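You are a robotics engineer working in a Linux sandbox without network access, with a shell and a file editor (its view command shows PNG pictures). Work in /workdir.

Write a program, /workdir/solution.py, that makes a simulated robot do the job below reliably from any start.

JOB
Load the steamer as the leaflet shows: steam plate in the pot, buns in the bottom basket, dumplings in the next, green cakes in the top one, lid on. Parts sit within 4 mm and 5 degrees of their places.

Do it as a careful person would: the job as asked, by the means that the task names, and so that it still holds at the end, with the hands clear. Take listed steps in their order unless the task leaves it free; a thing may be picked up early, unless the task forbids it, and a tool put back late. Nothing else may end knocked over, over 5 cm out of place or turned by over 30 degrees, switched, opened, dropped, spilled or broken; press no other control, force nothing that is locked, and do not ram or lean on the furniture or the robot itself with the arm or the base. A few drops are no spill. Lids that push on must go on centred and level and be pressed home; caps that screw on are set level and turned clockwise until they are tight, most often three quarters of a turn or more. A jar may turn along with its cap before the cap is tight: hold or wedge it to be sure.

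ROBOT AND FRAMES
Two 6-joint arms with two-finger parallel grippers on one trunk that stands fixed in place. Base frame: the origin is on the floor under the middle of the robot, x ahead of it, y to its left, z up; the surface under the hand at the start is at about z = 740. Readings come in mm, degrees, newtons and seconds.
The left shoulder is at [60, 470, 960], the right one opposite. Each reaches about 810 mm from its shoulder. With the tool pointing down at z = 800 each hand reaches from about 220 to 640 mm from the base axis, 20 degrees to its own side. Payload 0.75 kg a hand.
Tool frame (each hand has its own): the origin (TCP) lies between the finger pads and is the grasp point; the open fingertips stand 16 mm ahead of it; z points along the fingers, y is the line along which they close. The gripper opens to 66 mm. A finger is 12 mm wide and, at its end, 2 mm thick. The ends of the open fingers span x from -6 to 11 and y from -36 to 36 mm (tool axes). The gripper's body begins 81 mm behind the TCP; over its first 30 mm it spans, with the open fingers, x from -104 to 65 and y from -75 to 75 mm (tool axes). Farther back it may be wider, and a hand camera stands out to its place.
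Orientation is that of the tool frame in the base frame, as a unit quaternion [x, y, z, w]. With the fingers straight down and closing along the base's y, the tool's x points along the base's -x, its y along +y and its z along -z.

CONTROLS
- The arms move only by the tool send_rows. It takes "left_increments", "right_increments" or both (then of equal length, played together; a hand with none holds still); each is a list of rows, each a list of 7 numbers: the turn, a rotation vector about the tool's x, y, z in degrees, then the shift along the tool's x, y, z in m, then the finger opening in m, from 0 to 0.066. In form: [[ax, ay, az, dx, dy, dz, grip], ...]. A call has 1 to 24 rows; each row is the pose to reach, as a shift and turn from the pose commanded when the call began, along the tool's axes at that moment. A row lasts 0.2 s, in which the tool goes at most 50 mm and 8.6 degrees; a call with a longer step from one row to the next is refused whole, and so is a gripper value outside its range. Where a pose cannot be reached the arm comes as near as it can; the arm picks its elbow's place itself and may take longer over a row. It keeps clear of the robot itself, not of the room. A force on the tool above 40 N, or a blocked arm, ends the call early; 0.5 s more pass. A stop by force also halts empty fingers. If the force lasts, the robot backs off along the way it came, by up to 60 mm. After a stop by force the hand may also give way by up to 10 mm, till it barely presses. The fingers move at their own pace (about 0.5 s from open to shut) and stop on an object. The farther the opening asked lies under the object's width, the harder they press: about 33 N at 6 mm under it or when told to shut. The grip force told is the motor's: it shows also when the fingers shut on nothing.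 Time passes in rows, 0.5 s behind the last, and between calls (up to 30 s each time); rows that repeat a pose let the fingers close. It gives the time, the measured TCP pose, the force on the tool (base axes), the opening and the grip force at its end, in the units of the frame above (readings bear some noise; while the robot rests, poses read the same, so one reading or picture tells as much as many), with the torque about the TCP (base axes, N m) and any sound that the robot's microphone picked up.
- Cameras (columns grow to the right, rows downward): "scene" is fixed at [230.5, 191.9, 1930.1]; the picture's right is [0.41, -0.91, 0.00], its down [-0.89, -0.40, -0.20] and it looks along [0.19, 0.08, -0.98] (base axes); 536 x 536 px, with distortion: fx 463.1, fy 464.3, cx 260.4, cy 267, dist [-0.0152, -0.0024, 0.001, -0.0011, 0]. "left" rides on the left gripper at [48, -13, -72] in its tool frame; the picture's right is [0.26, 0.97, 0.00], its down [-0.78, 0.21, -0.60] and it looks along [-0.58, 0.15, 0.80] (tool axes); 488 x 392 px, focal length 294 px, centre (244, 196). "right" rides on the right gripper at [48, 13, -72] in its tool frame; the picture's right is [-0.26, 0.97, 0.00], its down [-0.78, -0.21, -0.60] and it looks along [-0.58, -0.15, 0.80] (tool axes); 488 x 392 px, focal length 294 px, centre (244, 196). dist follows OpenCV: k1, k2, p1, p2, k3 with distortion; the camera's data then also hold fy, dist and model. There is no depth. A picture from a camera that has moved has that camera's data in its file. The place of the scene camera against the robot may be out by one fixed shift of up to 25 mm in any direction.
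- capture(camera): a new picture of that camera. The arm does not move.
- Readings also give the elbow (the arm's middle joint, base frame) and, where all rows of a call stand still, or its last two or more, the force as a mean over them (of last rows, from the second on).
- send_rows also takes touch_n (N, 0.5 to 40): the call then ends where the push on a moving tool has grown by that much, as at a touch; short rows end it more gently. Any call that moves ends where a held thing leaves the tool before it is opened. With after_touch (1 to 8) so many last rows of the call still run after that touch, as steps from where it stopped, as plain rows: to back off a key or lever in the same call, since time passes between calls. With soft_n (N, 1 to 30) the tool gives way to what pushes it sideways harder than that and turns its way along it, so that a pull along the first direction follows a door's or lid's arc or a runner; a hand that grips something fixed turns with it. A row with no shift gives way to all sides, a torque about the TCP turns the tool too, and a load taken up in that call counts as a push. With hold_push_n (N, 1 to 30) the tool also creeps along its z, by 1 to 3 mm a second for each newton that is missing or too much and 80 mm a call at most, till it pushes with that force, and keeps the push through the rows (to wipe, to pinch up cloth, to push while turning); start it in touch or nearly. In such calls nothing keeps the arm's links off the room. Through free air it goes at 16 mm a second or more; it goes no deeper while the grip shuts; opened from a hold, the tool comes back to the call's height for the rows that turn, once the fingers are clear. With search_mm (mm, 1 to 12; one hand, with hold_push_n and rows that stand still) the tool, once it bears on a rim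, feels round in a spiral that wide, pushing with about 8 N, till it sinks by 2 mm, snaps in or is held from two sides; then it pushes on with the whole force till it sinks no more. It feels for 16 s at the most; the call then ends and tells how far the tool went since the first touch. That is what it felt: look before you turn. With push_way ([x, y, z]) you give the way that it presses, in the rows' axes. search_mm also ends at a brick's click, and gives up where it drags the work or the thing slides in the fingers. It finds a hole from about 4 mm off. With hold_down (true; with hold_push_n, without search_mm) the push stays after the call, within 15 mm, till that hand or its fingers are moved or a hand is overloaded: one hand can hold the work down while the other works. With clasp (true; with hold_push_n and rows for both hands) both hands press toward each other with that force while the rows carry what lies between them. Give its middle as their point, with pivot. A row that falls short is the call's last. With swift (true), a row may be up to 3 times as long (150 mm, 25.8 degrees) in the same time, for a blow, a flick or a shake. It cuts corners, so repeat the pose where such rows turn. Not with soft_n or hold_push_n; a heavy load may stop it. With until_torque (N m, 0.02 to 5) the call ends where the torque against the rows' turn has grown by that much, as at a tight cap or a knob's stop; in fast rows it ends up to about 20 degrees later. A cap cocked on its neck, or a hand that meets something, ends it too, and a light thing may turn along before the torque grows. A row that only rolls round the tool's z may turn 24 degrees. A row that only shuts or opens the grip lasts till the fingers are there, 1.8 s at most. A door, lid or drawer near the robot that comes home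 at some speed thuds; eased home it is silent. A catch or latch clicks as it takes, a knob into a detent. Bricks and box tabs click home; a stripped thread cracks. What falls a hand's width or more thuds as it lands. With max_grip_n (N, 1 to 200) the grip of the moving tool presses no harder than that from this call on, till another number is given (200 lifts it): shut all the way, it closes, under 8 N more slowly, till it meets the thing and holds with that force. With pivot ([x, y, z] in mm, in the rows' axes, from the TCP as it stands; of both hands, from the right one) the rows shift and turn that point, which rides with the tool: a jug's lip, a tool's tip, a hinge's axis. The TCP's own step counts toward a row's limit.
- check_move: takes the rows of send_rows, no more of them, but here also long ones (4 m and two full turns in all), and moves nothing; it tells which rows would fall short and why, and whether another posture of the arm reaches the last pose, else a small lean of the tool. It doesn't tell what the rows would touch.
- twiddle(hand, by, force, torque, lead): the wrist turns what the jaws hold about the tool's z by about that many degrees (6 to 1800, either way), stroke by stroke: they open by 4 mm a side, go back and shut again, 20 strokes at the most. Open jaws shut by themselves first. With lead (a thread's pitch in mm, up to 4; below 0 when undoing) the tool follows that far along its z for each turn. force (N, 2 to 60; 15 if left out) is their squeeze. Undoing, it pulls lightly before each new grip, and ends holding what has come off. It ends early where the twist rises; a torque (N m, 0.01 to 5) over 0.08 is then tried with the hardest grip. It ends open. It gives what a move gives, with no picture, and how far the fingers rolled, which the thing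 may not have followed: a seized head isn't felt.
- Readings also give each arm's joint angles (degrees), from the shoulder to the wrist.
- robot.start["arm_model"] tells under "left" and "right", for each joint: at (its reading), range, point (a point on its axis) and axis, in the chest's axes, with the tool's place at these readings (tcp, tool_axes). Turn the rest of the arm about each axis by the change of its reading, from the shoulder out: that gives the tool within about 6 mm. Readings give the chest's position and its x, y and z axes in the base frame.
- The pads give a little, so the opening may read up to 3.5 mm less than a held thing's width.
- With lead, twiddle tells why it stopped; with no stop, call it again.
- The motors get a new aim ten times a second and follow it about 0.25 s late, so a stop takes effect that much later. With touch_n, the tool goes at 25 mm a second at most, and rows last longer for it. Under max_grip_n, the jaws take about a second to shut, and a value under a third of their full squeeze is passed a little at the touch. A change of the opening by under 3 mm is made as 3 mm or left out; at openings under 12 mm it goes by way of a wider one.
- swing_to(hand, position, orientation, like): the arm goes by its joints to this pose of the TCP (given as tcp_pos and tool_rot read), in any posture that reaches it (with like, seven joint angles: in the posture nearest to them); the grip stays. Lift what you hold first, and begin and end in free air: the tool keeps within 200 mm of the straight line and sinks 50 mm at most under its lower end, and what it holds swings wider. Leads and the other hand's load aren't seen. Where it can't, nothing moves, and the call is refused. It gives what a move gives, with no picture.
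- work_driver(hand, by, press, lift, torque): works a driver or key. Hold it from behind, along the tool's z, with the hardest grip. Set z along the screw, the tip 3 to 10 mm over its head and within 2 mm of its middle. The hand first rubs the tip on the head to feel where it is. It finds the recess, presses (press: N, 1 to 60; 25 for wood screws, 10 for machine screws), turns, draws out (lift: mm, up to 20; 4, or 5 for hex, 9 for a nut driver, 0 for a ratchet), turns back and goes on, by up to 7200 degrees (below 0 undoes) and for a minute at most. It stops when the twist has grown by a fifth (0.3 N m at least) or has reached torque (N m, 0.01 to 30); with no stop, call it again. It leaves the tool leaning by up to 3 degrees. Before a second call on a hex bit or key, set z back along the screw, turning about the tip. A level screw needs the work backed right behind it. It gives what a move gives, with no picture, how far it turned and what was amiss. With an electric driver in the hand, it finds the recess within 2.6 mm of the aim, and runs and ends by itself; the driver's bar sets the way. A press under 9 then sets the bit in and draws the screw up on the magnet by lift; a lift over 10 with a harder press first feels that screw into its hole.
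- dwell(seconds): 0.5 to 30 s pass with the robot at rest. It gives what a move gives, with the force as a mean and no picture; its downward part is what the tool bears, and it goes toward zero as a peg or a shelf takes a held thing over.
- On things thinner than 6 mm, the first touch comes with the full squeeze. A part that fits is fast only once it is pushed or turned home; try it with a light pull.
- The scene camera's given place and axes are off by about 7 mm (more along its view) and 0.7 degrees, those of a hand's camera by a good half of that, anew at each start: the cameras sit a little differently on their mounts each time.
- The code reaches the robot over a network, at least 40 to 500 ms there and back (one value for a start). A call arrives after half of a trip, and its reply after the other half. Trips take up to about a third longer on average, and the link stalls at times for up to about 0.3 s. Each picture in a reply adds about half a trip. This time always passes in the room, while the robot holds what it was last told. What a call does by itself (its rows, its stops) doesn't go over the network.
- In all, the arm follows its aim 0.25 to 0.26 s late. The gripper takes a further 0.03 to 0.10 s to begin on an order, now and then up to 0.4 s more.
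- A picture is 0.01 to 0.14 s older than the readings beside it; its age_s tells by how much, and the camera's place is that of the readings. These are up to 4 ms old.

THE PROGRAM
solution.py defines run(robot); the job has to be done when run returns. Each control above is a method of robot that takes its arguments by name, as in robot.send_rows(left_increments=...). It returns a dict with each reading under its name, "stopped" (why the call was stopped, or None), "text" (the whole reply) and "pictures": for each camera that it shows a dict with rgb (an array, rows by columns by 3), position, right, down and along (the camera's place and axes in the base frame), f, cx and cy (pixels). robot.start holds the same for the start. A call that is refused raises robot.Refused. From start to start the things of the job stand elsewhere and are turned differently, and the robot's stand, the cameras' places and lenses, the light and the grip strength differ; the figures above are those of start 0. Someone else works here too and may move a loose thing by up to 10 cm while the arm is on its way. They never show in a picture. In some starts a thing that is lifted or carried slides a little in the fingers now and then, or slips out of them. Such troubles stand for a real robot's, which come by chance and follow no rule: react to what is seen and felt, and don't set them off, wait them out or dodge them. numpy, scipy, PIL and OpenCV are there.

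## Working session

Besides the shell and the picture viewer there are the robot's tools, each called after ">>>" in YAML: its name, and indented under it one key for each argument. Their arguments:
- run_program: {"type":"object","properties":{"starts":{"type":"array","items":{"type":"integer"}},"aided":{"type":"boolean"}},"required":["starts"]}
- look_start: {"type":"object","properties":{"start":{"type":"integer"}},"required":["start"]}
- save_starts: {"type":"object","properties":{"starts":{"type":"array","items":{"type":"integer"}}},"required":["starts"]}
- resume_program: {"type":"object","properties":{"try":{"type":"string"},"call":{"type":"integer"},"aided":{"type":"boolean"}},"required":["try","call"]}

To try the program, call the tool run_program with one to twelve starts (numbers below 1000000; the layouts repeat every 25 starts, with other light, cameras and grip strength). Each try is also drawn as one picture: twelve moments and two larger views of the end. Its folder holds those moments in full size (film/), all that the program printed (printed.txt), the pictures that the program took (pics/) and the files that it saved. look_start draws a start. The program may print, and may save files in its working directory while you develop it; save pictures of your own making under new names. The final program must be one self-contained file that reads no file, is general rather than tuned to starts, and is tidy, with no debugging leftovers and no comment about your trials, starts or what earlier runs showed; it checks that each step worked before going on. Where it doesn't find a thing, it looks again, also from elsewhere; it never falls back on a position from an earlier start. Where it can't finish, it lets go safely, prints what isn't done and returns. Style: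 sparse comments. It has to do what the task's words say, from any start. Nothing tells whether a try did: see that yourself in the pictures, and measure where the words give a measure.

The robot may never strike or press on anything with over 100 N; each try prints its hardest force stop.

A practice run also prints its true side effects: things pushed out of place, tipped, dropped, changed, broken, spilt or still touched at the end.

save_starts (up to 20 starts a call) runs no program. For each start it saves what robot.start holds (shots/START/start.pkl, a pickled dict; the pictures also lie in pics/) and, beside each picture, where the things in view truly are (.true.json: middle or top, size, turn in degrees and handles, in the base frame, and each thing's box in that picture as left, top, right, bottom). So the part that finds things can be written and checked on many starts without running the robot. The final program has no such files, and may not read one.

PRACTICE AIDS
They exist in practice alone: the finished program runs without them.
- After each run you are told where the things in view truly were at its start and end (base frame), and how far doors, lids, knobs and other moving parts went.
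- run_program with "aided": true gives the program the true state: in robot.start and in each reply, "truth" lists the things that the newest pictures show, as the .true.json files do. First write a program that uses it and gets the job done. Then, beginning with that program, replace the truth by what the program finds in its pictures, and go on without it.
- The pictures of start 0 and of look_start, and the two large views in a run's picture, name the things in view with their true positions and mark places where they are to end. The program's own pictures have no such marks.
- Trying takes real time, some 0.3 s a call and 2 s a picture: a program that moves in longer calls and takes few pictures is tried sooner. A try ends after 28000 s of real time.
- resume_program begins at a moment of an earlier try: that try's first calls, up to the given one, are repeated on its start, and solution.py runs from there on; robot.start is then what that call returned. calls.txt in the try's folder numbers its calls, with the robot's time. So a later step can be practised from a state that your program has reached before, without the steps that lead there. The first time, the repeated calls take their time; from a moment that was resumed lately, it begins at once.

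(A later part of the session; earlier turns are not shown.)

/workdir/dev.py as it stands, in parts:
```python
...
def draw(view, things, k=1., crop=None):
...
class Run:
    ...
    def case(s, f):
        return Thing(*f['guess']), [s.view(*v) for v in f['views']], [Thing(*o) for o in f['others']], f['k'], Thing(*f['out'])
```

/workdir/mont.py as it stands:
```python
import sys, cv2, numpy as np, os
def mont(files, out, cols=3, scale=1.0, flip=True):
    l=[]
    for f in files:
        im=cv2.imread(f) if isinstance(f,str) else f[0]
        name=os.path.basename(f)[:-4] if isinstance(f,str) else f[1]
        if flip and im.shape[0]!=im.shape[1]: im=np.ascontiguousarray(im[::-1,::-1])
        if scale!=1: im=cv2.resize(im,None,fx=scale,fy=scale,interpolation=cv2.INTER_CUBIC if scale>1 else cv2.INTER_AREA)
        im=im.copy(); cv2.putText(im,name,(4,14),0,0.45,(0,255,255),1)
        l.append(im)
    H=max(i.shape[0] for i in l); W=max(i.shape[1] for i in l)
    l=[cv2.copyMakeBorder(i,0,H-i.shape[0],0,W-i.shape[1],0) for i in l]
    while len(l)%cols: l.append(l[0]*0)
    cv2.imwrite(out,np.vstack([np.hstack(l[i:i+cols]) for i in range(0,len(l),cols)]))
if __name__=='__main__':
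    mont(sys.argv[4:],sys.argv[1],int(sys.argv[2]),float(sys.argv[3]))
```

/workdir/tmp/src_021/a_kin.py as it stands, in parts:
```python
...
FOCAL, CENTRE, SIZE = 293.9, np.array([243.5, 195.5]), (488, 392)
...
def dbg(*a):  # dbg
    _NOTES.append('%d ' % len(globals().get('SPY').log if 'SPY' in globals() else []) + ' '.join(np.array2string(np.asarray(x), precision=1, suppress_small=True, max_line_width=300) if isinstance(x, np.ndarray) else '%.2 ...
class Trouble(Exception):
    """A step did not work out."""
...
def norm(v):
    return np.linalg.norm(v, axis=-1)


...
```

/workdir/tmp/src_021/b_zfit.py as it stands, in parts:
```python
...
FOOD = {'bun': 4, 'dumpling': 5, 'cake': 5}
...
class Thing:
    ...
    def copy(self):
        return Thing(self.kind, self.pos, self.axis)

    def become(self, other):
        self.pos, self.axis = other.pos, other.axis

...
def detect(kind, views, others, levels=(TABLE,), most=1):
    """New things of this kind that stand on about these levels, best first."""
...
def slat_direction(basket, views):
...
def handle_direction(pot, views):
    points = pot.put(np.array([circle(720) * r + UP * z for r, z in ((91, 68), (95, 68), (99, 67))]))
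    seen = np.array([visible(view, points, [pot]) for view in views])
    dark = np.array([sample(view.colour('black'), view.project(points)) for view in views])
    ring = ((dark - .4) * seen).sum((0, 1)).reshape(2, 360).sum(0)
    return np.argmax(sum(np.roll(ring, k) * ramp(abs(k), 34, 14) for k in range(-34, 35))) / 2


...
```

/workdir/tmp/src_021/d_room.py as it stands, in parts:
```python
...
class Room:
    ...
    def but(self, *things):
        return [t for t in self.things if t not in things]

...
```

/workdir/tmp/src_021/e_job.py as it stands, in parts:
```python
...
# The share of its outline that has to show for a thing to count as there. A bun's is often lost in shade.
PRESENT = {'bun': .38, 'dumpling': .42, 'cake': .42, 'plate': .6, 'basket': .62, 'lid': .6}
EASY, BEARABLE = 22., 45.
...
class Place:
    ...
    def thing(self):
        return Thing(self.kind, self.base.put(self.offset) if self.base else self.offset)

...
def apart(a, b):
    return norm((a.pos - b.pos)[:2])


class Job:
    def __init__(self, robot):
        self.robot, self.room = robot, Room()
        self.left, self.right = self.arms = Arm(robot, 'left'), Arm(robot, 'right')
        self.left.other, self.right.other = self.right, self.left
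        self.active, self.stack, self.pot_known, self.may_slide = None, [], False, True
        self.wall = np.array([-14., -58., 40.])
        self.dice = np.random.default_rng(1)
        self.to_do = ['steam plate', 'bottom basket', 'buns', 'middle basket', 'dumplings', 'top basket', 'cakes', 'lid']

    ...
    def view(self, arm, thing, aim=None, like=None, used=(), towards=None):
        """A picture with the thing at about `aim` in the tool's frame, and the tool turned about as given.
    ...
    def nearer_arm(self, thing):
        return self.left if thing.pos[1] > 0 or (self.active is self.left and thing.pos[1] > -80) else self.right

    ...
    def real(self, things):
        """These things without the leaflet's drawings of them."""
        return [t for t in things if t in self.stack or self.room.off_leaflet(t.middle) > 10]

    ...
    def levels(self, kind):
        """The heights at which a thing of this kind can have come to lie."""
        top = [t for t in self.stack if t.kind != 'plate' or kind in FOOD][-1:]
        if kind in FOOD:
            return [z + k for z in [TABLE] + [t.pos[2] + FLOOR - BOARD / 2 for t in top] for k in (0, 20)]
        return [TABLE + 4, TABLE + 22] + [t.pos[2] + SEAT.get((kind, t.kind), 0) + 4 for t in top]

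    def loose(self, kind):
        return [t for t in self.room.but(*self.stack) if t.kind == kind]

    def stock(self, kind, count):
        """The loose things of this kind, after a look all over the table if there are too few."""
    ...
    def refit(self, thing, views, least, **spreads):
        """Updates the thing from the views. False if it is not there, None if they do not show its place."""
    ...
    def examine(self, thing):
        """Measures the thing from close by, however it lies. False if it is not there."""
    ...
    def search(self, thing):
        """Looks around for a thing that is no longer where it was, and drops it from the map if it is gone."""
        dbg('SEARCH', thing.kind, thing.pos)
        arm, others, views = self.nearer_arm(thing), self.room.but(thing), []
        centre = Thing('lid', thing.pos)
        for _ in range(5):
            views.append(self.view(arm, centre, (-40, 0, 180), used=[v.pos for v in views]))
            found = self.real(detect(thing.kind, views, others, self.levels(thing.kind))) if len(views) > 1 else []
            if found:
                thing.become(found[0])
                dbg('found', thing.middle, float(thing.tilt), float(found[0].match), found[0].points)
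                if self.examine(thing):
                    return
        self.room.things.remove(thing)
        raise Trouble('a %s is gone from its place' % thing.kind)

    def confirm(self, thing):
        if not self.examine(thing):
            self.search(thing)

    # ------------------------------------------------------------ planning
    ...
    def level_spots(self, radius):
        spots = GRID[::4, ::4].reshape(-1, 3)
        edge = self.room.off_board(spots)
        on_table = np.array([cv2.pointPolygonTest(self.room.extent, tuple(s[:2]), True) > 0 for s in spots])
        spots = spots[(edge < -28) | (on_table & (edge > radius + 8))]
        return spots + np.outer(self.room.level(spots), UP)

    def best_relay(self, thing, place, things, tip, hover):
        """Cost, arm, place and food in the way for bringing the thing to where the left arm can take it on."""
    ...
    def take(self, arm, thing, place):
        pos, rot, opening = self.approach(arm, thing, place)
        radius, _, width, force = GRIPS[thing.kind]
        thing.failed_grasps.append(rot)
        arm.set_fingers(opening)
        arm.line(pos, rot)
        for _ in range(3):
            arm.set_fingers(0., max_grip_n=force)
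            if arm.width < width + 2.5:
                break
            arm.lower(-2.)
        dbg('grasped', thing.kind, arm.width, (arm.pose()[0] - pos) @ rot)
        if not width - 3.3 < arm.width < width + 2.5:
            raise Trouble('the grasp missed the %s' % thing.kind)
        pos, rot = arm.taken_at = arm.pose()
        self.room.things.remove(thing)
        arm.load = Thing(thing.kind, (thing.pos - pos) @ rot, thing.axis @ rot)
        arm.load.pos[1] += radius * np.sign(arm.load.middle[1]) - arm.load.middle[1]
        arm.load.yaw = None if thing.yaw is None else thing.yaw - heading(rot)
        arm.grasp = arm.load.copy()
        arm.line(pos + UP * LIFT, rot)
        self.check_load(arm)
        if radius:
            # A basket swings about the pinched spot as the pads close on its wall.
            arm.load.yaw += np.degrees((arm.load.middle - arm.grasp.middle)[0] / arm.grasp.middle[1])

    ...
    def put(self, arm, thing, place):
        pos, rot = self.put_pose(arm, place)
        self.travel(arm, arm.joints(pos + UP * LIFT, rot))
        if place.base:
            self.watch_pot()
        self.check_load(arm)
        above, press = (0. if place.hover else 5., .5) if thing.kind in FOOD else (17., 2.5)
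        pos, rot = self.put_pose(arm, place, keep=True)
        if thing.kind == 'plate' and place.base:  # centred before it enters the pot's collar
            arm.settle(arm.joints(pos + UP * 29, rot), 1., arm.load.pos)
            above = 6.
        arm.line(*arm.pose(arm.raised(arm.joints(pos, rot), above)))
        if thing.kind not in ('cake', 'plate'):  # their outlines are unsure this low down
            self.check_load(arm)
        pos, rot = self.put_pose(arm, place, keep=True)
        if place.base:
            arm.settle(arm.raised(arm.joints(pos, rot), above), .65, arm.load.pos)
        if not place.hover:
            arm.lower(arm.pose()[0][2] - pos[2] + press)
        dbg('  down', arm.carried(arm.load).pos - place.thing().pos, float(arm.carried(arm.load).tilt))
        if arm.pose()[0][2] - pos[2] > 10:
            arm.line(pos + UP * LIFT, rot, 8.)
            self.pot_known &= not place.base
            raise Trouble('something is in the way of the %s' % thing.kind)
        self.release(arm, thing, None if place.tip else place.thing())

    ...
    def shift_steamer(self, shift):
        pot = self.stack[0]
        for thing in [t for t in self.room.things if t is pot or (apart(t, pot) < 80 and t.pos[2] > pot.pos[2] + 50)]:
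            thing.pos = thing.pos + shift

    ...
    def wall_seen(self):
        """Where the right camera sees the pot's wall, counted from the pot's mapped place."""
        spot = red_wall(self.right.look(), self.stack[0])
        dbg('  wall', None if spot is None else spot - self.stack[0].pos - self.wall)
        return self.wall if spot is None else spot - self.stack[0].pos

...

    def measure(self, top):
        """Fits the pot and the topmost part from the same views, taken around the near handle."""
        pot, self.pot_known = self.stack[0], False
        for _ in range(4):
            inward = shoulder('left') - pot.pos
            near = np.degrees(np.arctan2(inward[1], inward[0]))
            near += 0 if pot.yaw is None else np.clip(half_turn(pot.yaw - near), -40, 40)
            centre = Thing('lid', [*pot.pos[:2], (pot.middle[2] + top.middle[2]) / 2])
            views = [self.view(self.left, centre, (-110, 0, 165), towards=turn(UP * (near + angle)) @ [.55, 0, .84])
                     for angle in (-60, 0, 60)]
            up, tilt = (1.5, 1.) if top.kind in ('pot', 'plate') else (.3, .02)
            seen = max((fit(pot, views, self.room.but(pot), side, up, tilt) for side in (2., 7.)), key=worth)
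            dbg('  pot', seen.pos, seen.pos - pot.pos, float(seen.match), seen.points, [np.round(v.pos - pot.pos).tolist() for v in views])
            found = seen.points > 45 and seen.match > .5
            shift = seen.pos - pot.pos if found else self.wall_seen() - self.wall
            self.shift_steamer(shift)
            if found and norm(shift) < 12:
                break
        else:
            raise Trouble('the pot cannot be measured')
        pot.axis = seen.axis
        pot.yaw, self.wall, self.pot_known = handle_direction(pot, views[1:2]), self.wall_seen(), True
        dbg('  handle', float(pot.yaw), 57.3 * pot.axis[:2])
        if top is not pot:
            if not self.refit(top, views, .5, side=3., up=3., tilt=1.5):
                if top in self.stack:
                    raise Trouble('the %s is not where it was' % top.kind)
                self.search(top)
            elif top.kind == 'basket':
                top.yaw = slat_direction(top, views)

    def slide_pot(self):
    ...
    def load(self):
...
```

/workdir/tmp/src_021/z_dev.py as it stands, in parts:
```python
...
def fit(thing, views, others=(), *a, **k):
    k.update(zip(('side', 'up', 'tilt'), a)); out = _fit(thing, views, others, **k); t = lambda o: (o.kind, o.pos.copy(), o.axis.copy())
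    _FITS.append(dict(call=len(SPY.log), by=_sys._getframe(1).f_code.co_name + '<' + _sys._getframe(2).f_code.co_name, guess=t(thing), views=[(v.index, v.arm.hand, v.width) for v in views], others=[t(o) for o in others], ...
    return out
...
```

```bash
cd /workdir; grep -v '   follow\|   route\|  load\|  lean\|  lies\|  put\|^69 ' runs/021_start57/notes.txt | awk '($1>=153 && $1<=159)||($1>=212 && $1<=232)' | cut -c1-120; python3 - <<'E'
import sys; sys.path.insert(0,'/workdir')
from dev import *
R=Run('runs/021_start57')
fs=[f for f in R.fits if f['call']==159 and f['guess'][0]=='dumpling']
g,v,o,k,out=R.case(fs[0]); print(k)
ims=[]
for w in v:
    s=norm(w.pos-out.middle)/FOCAL
    one=fit(g,[w],o,side=4,up=1,tilt=1); print(one.middle,one.match,(w.pos-one.middle), np.degrees(w.q) if hasattr(w,'q') else '')
    ims.append(cv2.resize(draw(w,[out],s*5,(out.middle,150)),(392,392))); ims.append(w.rgb[::-1,::-1,::-1])
cv2.imwrite('tmp/x.png',np.vstack([np.hstack(ims[:2]),np.hstack(ims[2:])]))
E
```

```text
157   refit dumpling [294.7  52.2 759.8] [-1.3  3.  -2.8] tilt 5.92 match 0.51 68
157   refit bun [250.9 184.9 761.9] [-0.5 -0.3 -0.2] tilt 3.50 match 0.40 48
157   refit dumpling [373.4 119.1 762.3] [-0.9 -0.2 -0.2] tilt 0.41 match 0.57 28
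157   refit dumpling [296.2 119.4 762.4] [-0.4 -0.3 -0.6] tilt 0.72 match 0.58 68
157   refit dumpling [406.6  38.3 762.9] [-0.8  0.5  0. ] tilt 0.73 match 0.49 15
157   plan right dumpling grasp 1 yaw 90.00 cost 1.05 1.26
159   refit dumpling [295.2  50.  760.9] [ 0.5 -2.2  1.1] tilt 1.74 match 0.40 136
159 SEARCH dumpling [294.6  53.8 744.6]
212 examined [296.5  48.7 762.6] 0.52 0.69 204
212 failed: the dumpling had been moved
212   plan left plate grasp 0 yaw 0.00 cost inf inf
212   relay plate 0.00 0.00 27.51 right [294.  12. 748.] ['dumpling']
212   relay dumpling 0.00 0.00 7.99 right [450. -72. 740.] []
212 TRANSFER right dumpling [296.5  48.8 747.3] [450. -72. 740.] 0.00
212   plan right dumpling grasp 2 yaw 60.00 cost 0.63 0.81
217   refit dumpling [294.5  52.6 759.4] [-2.   3.9 -3.2] tilt 6.22 match 0.49 68
217   refit bun [251.  184.3 761.6] [ 0.1 -0.2  0. ] tilt 4.51 match 0.42 48
217   refit dumpling [372.8 120.2 762.3] [-0.8  1.1  0.1] tilt 0.40 match 0.54 20
217   refit dumpling [296.  120.4 761.2] [-0.3  0.3 -0.3] tilt 0.57 match 0.59 68
217   refit dumpling [406.7  38.  762.8] [-0.7  0.2 -0.1] tilt 0.89 match 0.52 19
217   plan right dumpling grasp 1 yaw 90.00 cost 1.18 1.38
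219   refit dumpling [295.1  50.3 760.9] [ 0.6 -2.3  1.5] tilt 3.13 match 0.45 136
219   refit bun [250.7 184.4 761.7] [-0.2  0.1  0. ] tilt 4.82 match 0.52 43
219   refit dumpling [373.6 119.1 762.3] [ 0.8 -1.1  0. ] tilt 0.44 match 0.64 35
219   refit dumpling [296.1 120.4 761.4] [ 0.1 -0.1  0.2] tilt 0.58 match 0.59 68
219   refit dumpling [406.6  38.  762.8] [-0.8  0.1 -0.1] tilt 0.84 match 0.72 15
224 grasped dumpling 33.60 [-0.4  0.8 -0.2]
231   down [ 1.4  0.3 -1.3] 2.73
{'side': 4.0, 'up': 3.0, 'tilt': 8.0}
[294.52  52.47 759.29] 0.5166447662392164 [ 30.41 -88.65 145.47] [ 59.09  41.61  69.17  15.73  63.46 -63.66]
[295.52  51.17 759.53] 0.4655451392129838 [-16.64 -41.42 132.98] [ 66.15  54.28  48.86   1.38  77.34 -20.97]
```

View /workdir/tmp/x.png

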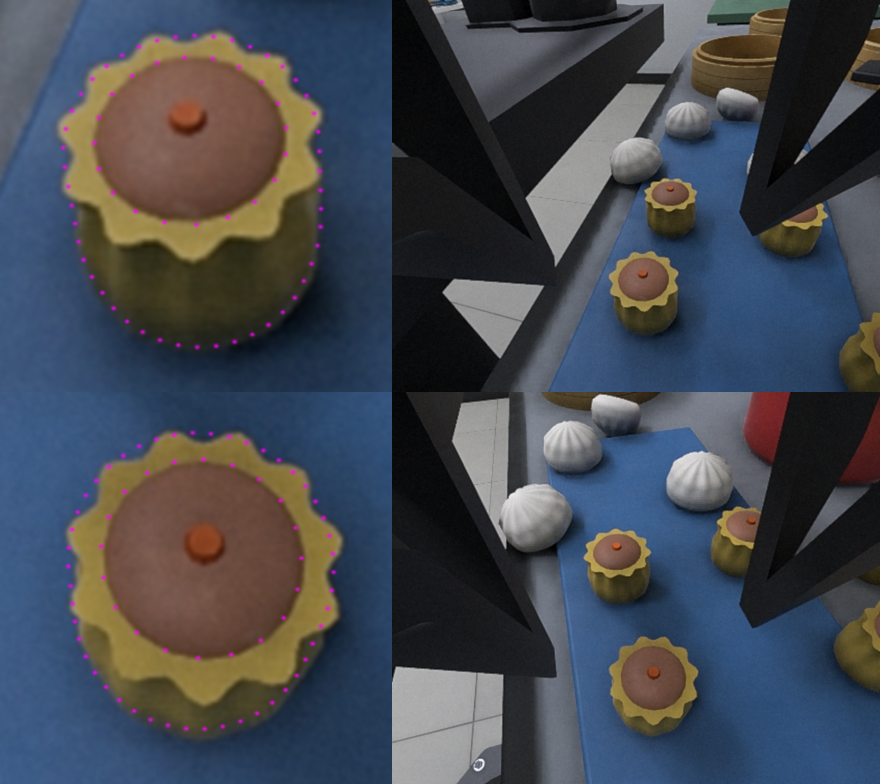

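```bash
cd /workdir; cat > tmp/m1.py <<'E'
import sys,glob,os; sys.path.insert(0,'/workdir')
from dev import *
from collections import defaultdict
D=defaultdict(list)
for run in sorted(glob.glob('runs/01[68]_*')+glob.glob('runs/019_*')+glob.glob('runs/02*')):
    try: log=pickle.load(open(run+'/log.pkl','rb')); fits=pickle.load(open(run+'/fits.pkl','rb'))['fits']
    except: continue
    for f in fits:
        if f['by'] in('refit<approach','approach<take','refit<check_neighbours') and f['points']>=20 and f['guess'][0] in FOOD:
            k=f['guess'][0]; out=Thing(*f['out'])
            T=[np.array(t['centre']) for t in log[f['views'][-1][0]][2].get('truth') or [] if k in t['name']]
            if not T: continue
            d=min(norm((t-out.middle)[:2]) for t in T)
            D[k,f['by'][-12:],out.tilt>40].append((f['match'],d,run[5:],f['call']))
for k,v in sorted(D.items()):
    m=np.array([x[0] for x in v]); d=np.array([x[1] for x in v])
    print(k,len(v),'true lowest',np.sort(m[d<18])[:8],'false',np.sort(m[d>=18])[::-1][:6])
E
python3 tmp/m1.py
```

```text
('bun', 'fit<approach', False) 380 true lowest [0.1  0.51 0.52 0.53 0.54 0.55 0.59 0.59] false [0.38 0.03]
('bun', 'fit<approach', True) 26 true lowest [0.54 0.54 0.55 0.57 0.57 0.64 0.66 0.68] false []
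('bun', 'k_neighbours', False) 315 true lowest [0.18 0.19 0.19 0.19 0.2  0.21 0.21 0.21] false [0.08]
('bun', 'k_neighbours', True) 6 true lowest [0.42 0.51 0.6  0.66 0.82 0.87] false []
('bun', 'pproach<take', False) 327 true lowest [0.24 0.33 0.34 0.44 0.45 0.47 0.49 0.5 ] false []
('bun', 'pproach<take', True) 26 true lowest [0.37 0.45 0.5  0.51 0.62 0.67 0.7  0.71] false []
('cake', 'fit<approach', False) 624 true lowest [0.46 0.56 0.57 0.58 0.61 0.62 0.63 0.63] false [0.93 0.93 0.91 0.9  0.89 0.89]
('cake', 'fit<approach', True) 40 true lowest [0.42 0.46 0.52 0.54 0.63 0.65 0.65 0.66] false [0.85 0.82 0.82 0.81 0.79 0.78]
('cake', 'k_neighbours', False) 549 true lowest [0.41 0.48 0.52 0.54 0.56 0.56 0.59 0.6 ] false [0.93 0.93 0.92 0.91 0.91 0.91]
('cake', 'k_neighbours', True) 45 true lowest [0.41 0.46 0.47 0.54 0.55 0.56 0.59 0.59] false [0.81 0.81 0.8  0.8  0.77 0.76]
('cake', 'pproach<take', False) 541 true lowest [0.54 0.57 0.59 0.6  0.62 0.63 0.63 0.63] false [0.89 0.88 0.88 0.88 0.88 0.87]
('cake', 'pproach<take', True) 40 true lowest [0.42 0.46 0.51 0.52 0.63 0.66 0.67 0.69] false [0.87 0.84 0.83 0.81 0.81 0.8 ]
('dumpling', 'fit<approach', False) 648 true lowest [0.4  0.4  0.42 0.43 0.44 0.45 0.46 0.46] false [0.78 0.72 0.7  0.67 0.6  0.59]
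('dumpling', 'fit<approach', True) 134 true lowest [0.27 0.32 0.35 0.39 0.4  0.41 0.41 0.41] false [0.67 0.55 0.5  0.42 0.06]
('dumpling', 'k_neighbours', False) 743 true lowest [0.09 0.34 0.35 0.35 0.38 0.38 0.41 0.43] false [0.72 0.71 0.7  0.7  0.67 0.67]
('dumpling', 'k_neighbours', True) 57 true lowest [0.26 0.26 0.32 0.38 0.4  0.41 0.44 0.45] false [0.73 0.68 0.42]
('dumpling', 'pproach<take', False) 516 true lowest [0.43 0.43 0.45 0.46 0.47 0.47 0.47 0.47] false [0.76 0.7  0.69 0.63 0.62 0.61]
('dumpling', 'pproach<take', True) 122 true lowest [0.3  0.36 0.42 0.43 0.43 0.44 0.45 0.45] false [0.68 0.53 0.46 0.42]
```

```bash
cd /workdir; for s in 58 59 50; do echo == $s; grep 'SEATED\|twist' runs/021_start$s/notes.txt | cut -c1-100 | uniq -f1 | cut -d' ' -f1,3- | tr -s ' ' | tr '\n' ';'; echo; python3 - <<E
import sys; sys.path.insert(0,'/workdir')
from dev import *
log=pickle.load(open('runs/021_start$s/log.pkl','rb')); last=None
for i,e in enumerate(log):
    T=sorted((t['centre'][2],t['centre'][0],t['centre'][1],t.get('turn')) for t in e[2].get('truth') or [] if ('basket' in t['name'] or 'lid' in t['name']) and t['centre'][2]>850 or 'pot' in t['name'])
    if T!=last and e[0]=='capture' and len(T)>2 and all(min(abs(x[0]-z) for z in(788,856,901,946,988))<1.5 for x in T): print(i,[tuple(int(v) for v in x) for x in T]); last=T
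E
done 2>&1 | cut -c1-900
```

```text
== 58
257 plate [-0.4 -0.8 0.2] pot [-0.4 -0.8] 0.13 0.00 0;268 twist;322 basket [ 0.9 -1.4 0.3] pot [ 0.9 -1.4] 0.49 0.00 14;351 basket [ 0.9 -1.4 0.3] pot [ 0.9 -1.4] 0.49 0.00 4;462 basket [ 1. -1.2 0.1] pot [ 1. -1.2] 0.44 0.50 4;570 basket [ 0.6 -1.3 0.3] pot [ 0.6 -1.3] 0.68 0.50 4;602 basket [ 1.5 -0.3 -0.1] pot [ 2. -0.9] 0.43 0.00 0;628 basket [ 1.5 -0.3 -0.1] pot [ 2. -0.9] 0.43 0.00 4;856 basket [ 1.5 -0.2 -0.3] pot [ 2. -0.8] 0.60 0.50 4;886 basket [ 3.4 -0.7 0.5] pot [ 4.8 -1.4] 0.26 0.00 0;912 basket [ 1.1 -0.5 0.6] pot [ 2.6 -1.2] 0.03 2.00 1;1025 basket [ 1.1 -0.5 0.6] pot [ 2.6 -1.2] 0.03 2.00 4;1174 basket [ 0.9 -0.4 0.6] pot [ 2.3 -1.1] 0.41 2.00 4;1200 lid [-0.2 0.9 -0.6] pot [1.5 0.1] 0.40 0.00 0;
Traceback (most recent call last):
  File "<stdin>", line 6, in <module>
  File "<stdin>", line 6, in <genexpr>
TypeError: int() argument must be a string, a bytes-like object or a real number, not 'NoneType'
== 59
251 plate [-0.7 -0.4 0.1] pot [-0.7 -0.4] 0.05 0.00 0;318 basket [-2. -0.5 0.1] pot [-2. -0.5] 0.20 3.50 0;346 basket [-0.2 0.3 0.2] pot [-0.2 0.3] 0.25 1.00 1;371 basket [-0.2 0.3 0.2] pot [-0.2 0.3] 0.25 1.00 4;412 basket [-0.3 0.2 0.2] pot [-0.3 0.2] 0.33 1.50 4;564 basket [-0.3 0.3 0.1] pot [-0.3 0.3] 0.30 1.50 4;595 basket [-1.5 0.4 0. ] pot [-1.5 0.4] 0.07 0.50 0;619 basket [-1.5 0.4 0. ] pot [-1.5 0.4] 0.07 0.50 4;801 basket [-1.5 0.5 -0.1] pot [-1.5 0.5] 0.09 0.50 4;812 twist;831 basket [ 0.5 -0.9 0. ] pot [-0.1 -0.8] 0.22 6.50 14;857 basket [ 0.5 -0.9 0. ] pot [-0.1 -0.8] 0.22 6.50 4;883 basket [-0.8 -0.5 0.3] pot [-1.4 -0.3] 0.13 1.50 0;909 basket [-0.8 -0.5 0.3] pot [-1.4 -0.3] 0.13 1.50 4;1085 basket [-0.6 -0.5 0.2] pot [-1.2 -0.4] 0.10 1.50 4;1110 lid [-0.1 -1.5 -0.6] pot [-0.3 -1.6] 0.34 0.00 0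;
Traceback (most recent call last):
  File "<stdin>", line 6, in <module>
  File "<stdin>", line 6, in <genexpr>
TypeError: int() argument must be a string, a bytes-like object or a real number, not 'NoneType'
== 50
322 plate [-0.8 -0.6 -0.2] pot [-0.8 -0.6] 0.16 0.00 0;352 basket [-2.2 0.1 0.2] pot [-2.2 0.1] 0.12 2.50 0;376 basket [-2.2 0.1 0.2] pot [-2.2 0.1] 0.12 2.50 4;494 basket [-2.3 -0.2 0.3] pot [-2.3 -0.2] 0.26 3.00 4;570 basket [-2. 0.4 0.2] pot [-2. 0.4] 0.18 3.50 4;598 basket [-1.2 -0.1 0.2] pot [-2.1 0.1] 0.10 2.00 0;621 basket [-1.2 -0.1 0.2] pot [-2.1 0.1] 0.10 2.00 4;858 basket [-1.1 -0.2 -0. ] pot [-2. 0.] 0.17 1.00 4;869 twist;889 basket [-0.3 -0.3 0.3] pot [-1.3 -0.3] 0.15 7.50 14;912 basket [-0.3 -0.3 0.3] pot [-1.3 -0.3] 0.15 7.50 4;942 basket [-2. 0.1 0.2] pot [-3. 0.] 0.11 0.50 0;968 basket [-0.1 0.3 0.3] pot [-1.1 0.2] 0.19 0.00 1;997 basket [-0.1 0.3 0.3] pot [-1.1 0.2] 0.19 0.00 4;1214 basket [-0.1 0.1 0.2] pot [-1.1 0. ] 0.13 0.50 4;1243 lid [ 0.8 0.9 -0.6] pot [0.6 0.9] 0.18 0.00 0;
Traceback (most recent call last):
  File "<stdin>", line 6, in <module>
  File "<stdin>", line 6, in <genexpr>
TypeError: int() argument must be a string, a bytes-like object or a real number, not 'NoneType'
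```

```bash
cd /workdir; cat > tmp/m2.py <<'E'
import sys,glob,re; sys.path.insert(0,'/workdir')
from dev import *
# measured vs true offset of seated parts from the pot's axis
rows=[]
for run in sorted(glob.glob('runs/01[68]_*')+glob.glob('runs/02*')):
    try: log=pickle.load(open(run+'/log.pkl','rb')); txt=open(run+'/notes.txt').read()
    except: continue
    seen=set()
    for m in re.finditer(r'(\d+) SEATED (\w+) \[(.*?)\] pot \[(.*?)\] ([\d.]+) ([\d.]+) (\d+)',txt):
        if (m.group(3),m.group(4)) in seen: continue
        seen.add((m.group(3),m.group(4)))
        i=int(m.group(1)); P=B=None
        for e in log[i-1:i-8:-1]:
            T=e[2].get('truth') or []
            P=P or next((t for t in T if 'pot' in t['name']),None)
            c=[t for t in T if m.group(2) in t['name'] and t['centre'][2]>820]
            if c and (B is None or max(t['centre'][2] for t in c)>B['centre'][2]): B=max(c,key=lambda t:t['centre'][2])
        if P and B and B['tilt']<2:
            true=np.array(B['centre'][:2])-P['centre'][:2]; meas=np.array(m.group(4).split(),float)
            rows.append((int(round((B['centre'][2]-811)/45)),*(true-meas),*true,run[5:],i))
for lvl in range(5):
    a=np.array([r[1:5] for r in rows if r[0]==lvl])
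    print(lvl,len(a),'err mean',a[:,:2].mean(0),'sd',a[:,:2].std(0),'true mean',a[:,2:].mean(0),'sd',a[:,2:].std(0))
print([(r[0],r[5],r[6],round(r[1],1),round(r[2],1)) for r in rows if np.hypot(r[1],r[2])>2.2])
print(B)
E
python3 tmp/m2.py
```

```text
0 30 err mean [-0.23 -0.13] sd [0.36 0.38] true mean [-0.4 -0.3] sd [0.88 0.64]
1 68 err mean [ 0.23 -0.19] sd [0.39 0.39] true mean [-0.25 -0.09] sd [1.02 0.8 ]
2 63 err mean [-0.05 -0.33] sd [0.42 0.34] true mean [-0.35  0.1 ] sd [1.42 0.89]
3 59 err mean [-0.04 -0.36] sd [0.44 0.47] true mean [-0.47  0.22] sd [1.53 0.92]Traceback (most recent call last):
  File "/workdir/tmp/m2.py", line 23, in <module>
    print(lvl,len(a),'err mean',a[:,:2].mean(0),'sd',a[:,:2].std(0),'true mean',a[:,2:].mean(0),'sd',a[:,2:].std(0))
                                ~^^^^^^
IndexError: too many indices for array: array is 1-dimensional, but 2 were indexed
```

```bash
cd /workdir; python3 - <<'E'
import re
p='src/e_job.py'; s=open(p).read()
def rep(a,b):
    global s
    assert s.count(a)==1,(s.count(a),a); s=s.replace(a,b)
rep("""        \"\"\"Looks around for a thing that is no longer where it was, and drops it from the map if it is gone.\"\"\"""",
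    """        \"\"\"Looks around for a thing that is no longer where it was, and then all over the table.\"\"\"""")
rep("""        arm, others, views = self.nearer_arm(thing), self.room.but(thing), []
        centre = Thing('lid', thing.pos)
        for _ in range(5):
            views.append(self.view(arm, centre, (-40, 0, 180), used=[v.pos for v in views]))
            found = self.real(detect(thing.kind, views, others, self.levels(thing.kind))) if len(views) > 1 else []
            if found:
                thing.become(found[0])
                dbg('found', thing.middle, float(thing.tilt), float(found[0].match), found[0].points)
                if self.examine(thing):
                    return
        self.room.things.remove(thing)
        raise Trouble('a %s is gone from its place' % thing.kind)
""","""        arm, others, views, used = self.nearer_arm(thing), self.room.but(thing), [], []
        centre = Thing('lid', thing.pos)
        for _ in range(5):
            views.append(self.view(arm, centre, (-40, 0, 180), used=used))
            used.append(views[-1].pos)
            found = self.real(detect(thing.kind, views, others, self.levels(thing.kind))) if len(views) > 1 else []
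            if found:
                thing.become(found[0])
                dbg('found', thing.middle, float(thing.tilt), float(found[0].match), found[0].points)
                if self.examine(thing):
                    return
                views = []
        self.room.things.remove(thing)
        self.stock(thing.kind, len(self.loose(thing.kind)) + 1)
        raise Trouble('a %s had gone from its place' % thing.kind)
""")
rep("'dumpling': .42, 'cake': .42","'dumpling': .35, 'cake': .42")
rep("""                self.search(thing)
                raise Trouble('the %s had been moved' % thing.kind)""","""                thing.failed_grasps.append(rot)
                self.search(thing)
                raise Trouble('the %s had been moved' % thing.kind)""")
rep("""        spots = spots[(edge < -28) | (on_table & (edge > radius + 8))]
""","""        spots = spots[(edge < -28) | (on_table & (edge > radius + 8))]
        for blocked in self.blocked_spots:
            spots = spots[norm((spots - blocked)[:, :2]) > 40]
""")
rep("""        self.wall = np.array([-14., -58., 40.])
""","""        self.wall, self.blocked_spots = np.array([-14., -58., 40.]), []
""")
rep("""            self.pot_known &= not place.base
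""","""            if place.base:
                self.pot_known = False
            else:
                self.blocked_spots.append(place.offset)
""")
rep("""    def measure(self, top):
""","""    def strayed(self, top, views):
        \"\"\"How far the steamer is from its mapped place: by a wide search for a rim, or else by the red wall.\"\"\"
        rims = [t for t in dict.fromkeys(self.stack + [top]) if t.kind != 'plate']
        for rim in rims[::-1][:2]:
            for seen in self.real(detect(rim.kind, views, self.room.but(top, *self.stack), [rim.pos[2]])):
                if apart(seen, rim) > 5:
                    return (seen.pos - rim.pos) * [1, 1, 0]
        return self.wall_seen() - self.wall

    def measure(self, top):
""")
rep("""            found = seen.points > 45 and seen.match > .5
            shift = seen.pos - pot.pos if found else self.wall_seen() - self.wall
""","""            found = seen.points > 45 and seen.match > .61
            shift = seen.pos - pot.pos if found else self.strayed(top, views)
""")
rep("""        pot.yaw, self.wall, self.pot_known = handle_direction(pot, views[1:2]), self.wall_seen(), True
        dbg('  handle', float(pot.yaw), 57.3 * pot.axis[:2])
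        if top is not pot:
            if not self.refit(top, views, .5, side=3., up=3., tilt=1.5):
                if top in self.stack:
                    raise Trouble('the %s is not where it was' % top.kind)
                self.search(top)
            elif top.kind == 'basket':
                top.yaw = slat_direction(top, views)
""","""        pot.yaw, self.wall = handle_direction(pot, views[1:2]), self.wall_seen()
        dbg('  handle', float(pot.yaw), 57.3 * pot.axis[:2])
        if top is pot or self.refit(top, views, .5, side=3., up=3., tilt=1.5):
            if top.kind == 'basket':
                top.yaw = slat_direction(top, views)
        elif top not in self.stack:
            self.search(top)
        elif not self.examine(top):
            raise Trouble('the %s is not where it was' % top.kind)
        self.pot_known = True
""")
open(p,'w').write(s)
E
cat > tmp/m3.py <<'E'
# wide search of the steamer from recorded measuring views, with a wrong map
import sys,glob; sys.path.insert(0,'/workdir')
from dev import *
rng=np.random.default_rng(0); res=[]
for run in sys.argv[1:]:
    R=Run(run); fs=[f for f in R.fits if f['by'].startswith('<genexpr><measure') and f['match']>.72 and f['k']['side']==2]
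    done=set()
    for f in fs:
        pot,views,others,k,out=R.case(f)
        on=sorted([o for o in others if o.kind not in FOOD and apart(o,pot)<20],key=lambda o:o.pos[2])
        key=len(on)
        if key in done: continue
        done.add(key)
        line=[]
        for d in (25,45,80):
            a=rng.uniform(0,6.3); w=np.array([np.cos(a),np.sin(a),0])*d
            job=Job.__new__(Job); job.room=Room(); p=out.copy(); os_=[o.copy() for o in others]; job.room.things=[p]+os_
            st=[p]+sorted([o for o in os_ if o.kind not in FOOD and apart(o,p)<20],key=lambda o:o.pos[2])
            top=st[-1]; job.stack=st if (rng.random()<.5 and top.kind!='lid') or len(st)==1 else st[:-1]
            job.wall=np.zeros(3); job.wall_seen=lambda:np.full(3,999.)
            job.shift_steamer(w); t=time.time()
            s=job.strayed(top,views)
            bad=max((fit(p,views,job.room.but(p),side,k['up'],k['tilt']) for side in (2.,7.)),key=worth)
            line.append('%d:%.0f (direct %.2f/%.0f)'%(d,norm((s+w)[:2]),bad.match,apart(bad,out)))
        print(run[-7:],[o.kind[:3] for o in st][-1],len(st),*line)
E
python3 tmp/m3.py runs/021_start56 runs/021_start58 runs/021_start53
```

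```text
start56 pot 1 25:0 (direct 0.85/0) 45:0 (direct 0.37/24) 80:0 (direct 0.32/78)
start56 pla 2 25:0 (direct 0.45/12) 45:0 (direct 0.35/34) 80:0 (direct 0.30/80)
start56 bas 3 25:1 (direct 0.62/30) 45:1 (direct 0.61/40) 80:1 (direct 0.41/73)
start56 bas 4 25:1 (direct 0.52/14) 45:1 (direct 0.48/37) 80:1 (direct 0.45/82)
start56 bas 5 25:1 (direct 0.48/22) 45:1 (direct 0.46/45) 80:1 (direct 0.45/85)
start56 lid 6 25:12 (direct 0.66/23) 45:12 (direct 0.39/39) 80:12 (direct 0.29/76)
start58 pot 1 25:0 (direct 0.47/13) 45:0 (direct 0.38/44) 80:0 (direct 0.30/81)
start58 pla 2 25:0 (direct 0.49/19) 45:0 (direct 0.40/27) 80:0 (direct 0.33/75)
start58 bas 3 25:1 (direct 0.45/27) 45:1 (direct 0.55/41) 80:1 (direct 0.39/72)
start58 bas 4 25:2 (direct 0.43/14) 45:2 (direct 0.30/38) 80:2 (direct 0.29/82)
start58 bas 5 25:1 (direct 0.39/19) 45:1 (direct 0.46/44) 80:1 (direct 0.28/82)
start58 lid 6 25:1 (direct 0.53/23) 45:1 (direct 0.21/46) 80:1 (direct 0.23/81)
start53 pot 1 25:0 (direct 0.58/10) 45:0 (direct 0.44/36) 80:0 (direct 0.31/78)
start53 pla 2 25:0 (direct 0.46/15) 45:0 (direct 0.38/30) 80:0 (direct 0.34/70)
start53 bas 3 25:1 (direct 0.34/20) 45:1 (direct 0.41/46) 80:1 (direct 0.32/82)
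start53 bas 4 25:1 (direct 0.64/25) 45:1 (direct 0.55/46) 80:1 (direct 0.51/75)
start53 bas 5 25:1 (direct 0.78/16) 45:1 (direct 0.48/46) 80:1 (direct 0.27/74)
start53 lid 6 25:1 (direct 0.59/24) 45:1 (direct 0.33/44) 80:1 (direct 0.26/79)
```

```bash
cd /workdir; python3 - <<'E'
p='src/e_job.py'; s=open(p).read()
def rep(a,b):
    global s
    assert s.count(a)==1,(s.count(a),a); s=s.replace(a,b)
rep("""        pot, self.pot_known = self.stack[0], False
        for _ in range(4):
""","""        pot, self.pot_known = self.stack[0], False
        for attempt in range(4):
""")
rep("""            found = seen.points > 45 and seen.match > .61
""","""            found = seen.points > 45 and seen.match > .61
            if found and attempt < 2 and top in self.stack[2:]:  # so little of the pot shows that the basket must agree
                found = fit(Thing(top.kind, top.pos + seen.pos - pot.pos), views, self.room.but(top), 2., 1., .5).match > .55
""")
open(p,'w').write(s)
E
cat > tmp/m4.py <<'E'
import sys,glob; sys.path.insert(0,'/workdir')
from dev import *
rng=np.random.default_rng(0); T=[];F=[]
for run in sys.argv[1:]:
    R=Run(run); fs=[f for f in R.fits if f['by'].startswith('refit<measure') and f['match']>.6 and f['guess'][0]=='basket']
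    for f in fs[::2]:
        top,views,others,k,out=R.case(f)
        T.append(fit(Thing('basket',out.pos+rng.normal(size=3)*[1.5,1.5,.5]),views,others,2.,1.,.5).match)
        for d in (10,16,25):
            a=rng.uniform(0,6.3); w=np.array([np.cos(a),np.sin(a),0])*d
            F.append((d,fit(Thing('basket',out.pos+w),views,others,2.,1.,.5).match))
print(np.sort(T)[:8]); F=np.array(F)
for d in (10,16,25): print(d,np.sort(F[F[:,0]==d,1])[::-1][:6])
E
python3 tmp/m4.py runs/021_start5[03458]; sed -n 1,200p mock.py | cut -c1-170 | tail -60
```

```text
[0.71 0.74 0.75 0.75 0.76 0.76 0.77 0.78]
10 [0.86 0.66 0.65 0.63 0.63 0.62]
16 [0.51 0.49 0.48 0.48 0.47 0.47]
25 [0.46 0.46 0.45 0.44 0.44 0.44]
                t, lp, la, ly = s.held[h]; t.pos, t.axis = p + r @ lp, r @ la
                if ly is not None: t.yaw = ly + heading(r)
                if row[6] > .001: del s.held[h]; t.pos = t.pos + rng.normal(size=3) * .9; fall(t)
                elif rng.random() < SLIP:
                    del s.held[h]; fall(t, True); s.w[h] = 0; print('   (slip %s -> %s tilt %.0f)' % (t.kind, t.middle.round(), t.tilt)); return s.reply('stopped: the hel
            if h not in s.held:
                if row[6] < .001 and s.w[h] > 0:
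                    s.w[h] = 0
                    for t in W.things[1:]:
                        rad, hh, w, _ = GRIPS[t.kind]; rel = p + r @ PINCH - t.pos - t.axis * hh
                        if abs(norm(rel) - rad) < 7: s.held[h] = t, (t.pos - p) @ r, t.axis @ r, None if t.yaw is None else t.yaw - heading(r); s.w[h] = w - .5; break
                elif row[6] > .001: s.w[h] = row[6] * 1000
            load = s.held[h][0] if h in s.held else None
            g = W.gaps(*body(arms[h], s.q[h][None], max(s.w[h], 12)), W.but(load)).min()
            if g < -3.5: print('   (hand gap %.1f at %s)' % (g, p.round()))
        return s.reply()
robot = Robot(); job = Job(robot); arms = {a.hand: a for a in job.arms}
robot.q = {h: a.q for h, a in arms.items()}; robot.cmd = dict(robot.q)
def note(arm, reply): arm.q, arm.width = robot.q[arm.hand], robot.w[arm.hand]
Arm.note = note; Arm.play = lambda arm, q: (np.zeros(6), np.zeros(6))
class Shot:
    def __init__(s, arm): s.pos = arm.camera(arm.q)[0]; s.axes = arm.camera(arm.q)[1]; robot.calls += 1
    def sees(s, t): return unit(t.middle - s.pos) @ s.axes[:, 2] > .75 and norm(t.middle - s.pos) < 600
Arm.look = lambda arm: Shot(arm)
def true(t, reach):
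    c = [o for o in W.things if o.kind == t.kind and norm(o.middle - t.middle) < reach]
    return min(c, key=lambda o: norm(o.middle - t.middle)) if c else None
def seen_as(o):
    t = o.copy(); t.match, t.points = .8, 200; return t
def fit(t, views, others=(), *a, **k):
    o = true(t, 16); out = t.copy(); out.points = 200 * any(v.sees(t) for v in views)
    return seen_as(o) if o and out.points and o.axis @ t.axis > .8 else out
def fit_tumbled(t, views, others): return seen_as(true(t, 16)) if true(t, 16) else t.copy()
def detect(kind, views, others, levels=(TABLE,), most=1):
    return [seen_as(o) for o in W.things if o.kind == kind and any(v.sees(o) for v in views) and not any(clash(o, k) for k in others) and (o.pos[2] < 790 or abs(o.middle[
dev.fit, dev.fit_tumbled, dev.detect = fit, fit_tumbled, detect
dev.wrong_way_up = lambda *a: False; dev.slat_direction = lambda t, v: true(t, 16).yaw; dev.handle_direction = lambda t, v: W.things[0].yaw
dev.red_wall = lambda v, pot: W.things[0].pos + [-14, -58, 40]
_line = Arm.line
def line(arm, pos, rot, pace=12.):
    if pace == 5.: W.things[0].pos = job.stack[0].pos + [1, -1, 0]
    _line(arm, pos, rot, pace)
Arm.line = line
def survey():
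    for a in job.arms: a.swing(job.rest(a))
    r = job.room; r.things, r.board, r.leaflet, r.extent = make(), board, leaflet, extent; job.stack = r.things[:1]
job.survey = survey
if os.environ.get('STRESS'):
    Job.survey = lambda j: survey(); del job.survey; exec(open('probes/stress.py').read(), vars(dev))
t0 = time.time()
if os.environ.get('PROBE'):
    class SPY:
        class log:
            def __class_getitem__(c, k): return [(0, 0, dict(truth=[dict(name=t.kind, centre=t.middle, tilt=round(t.tilt)) for t in W.things]))]
    g = dict(vars(dev), Job=lambda r: job, SPY=SPY); exec(open('probes/' + os.environ['PROBE']).read(), g); job.load = lambda: g['run'](robot)
try: job.load(); job.park()
except Trouble as e: print('STOPPED', e)
finally: open('tmp/mock_%s.txt' % start, 'w').write('\n'.join(n for n in dev._NOTES if '   follow' not in n and '   route' not in n))
puts = [float(n.split()[-1]) for n in dev._NOTES if ' put ' in n]
print(start, 'left', job.to_do, 'calls', robot.calls, 'transfers', sum('TRANSFER' in n for n in dev._NOTES), 'worst puts', sorted(puts)[-3:], '%.0fs' % (time.time() - t0)
```

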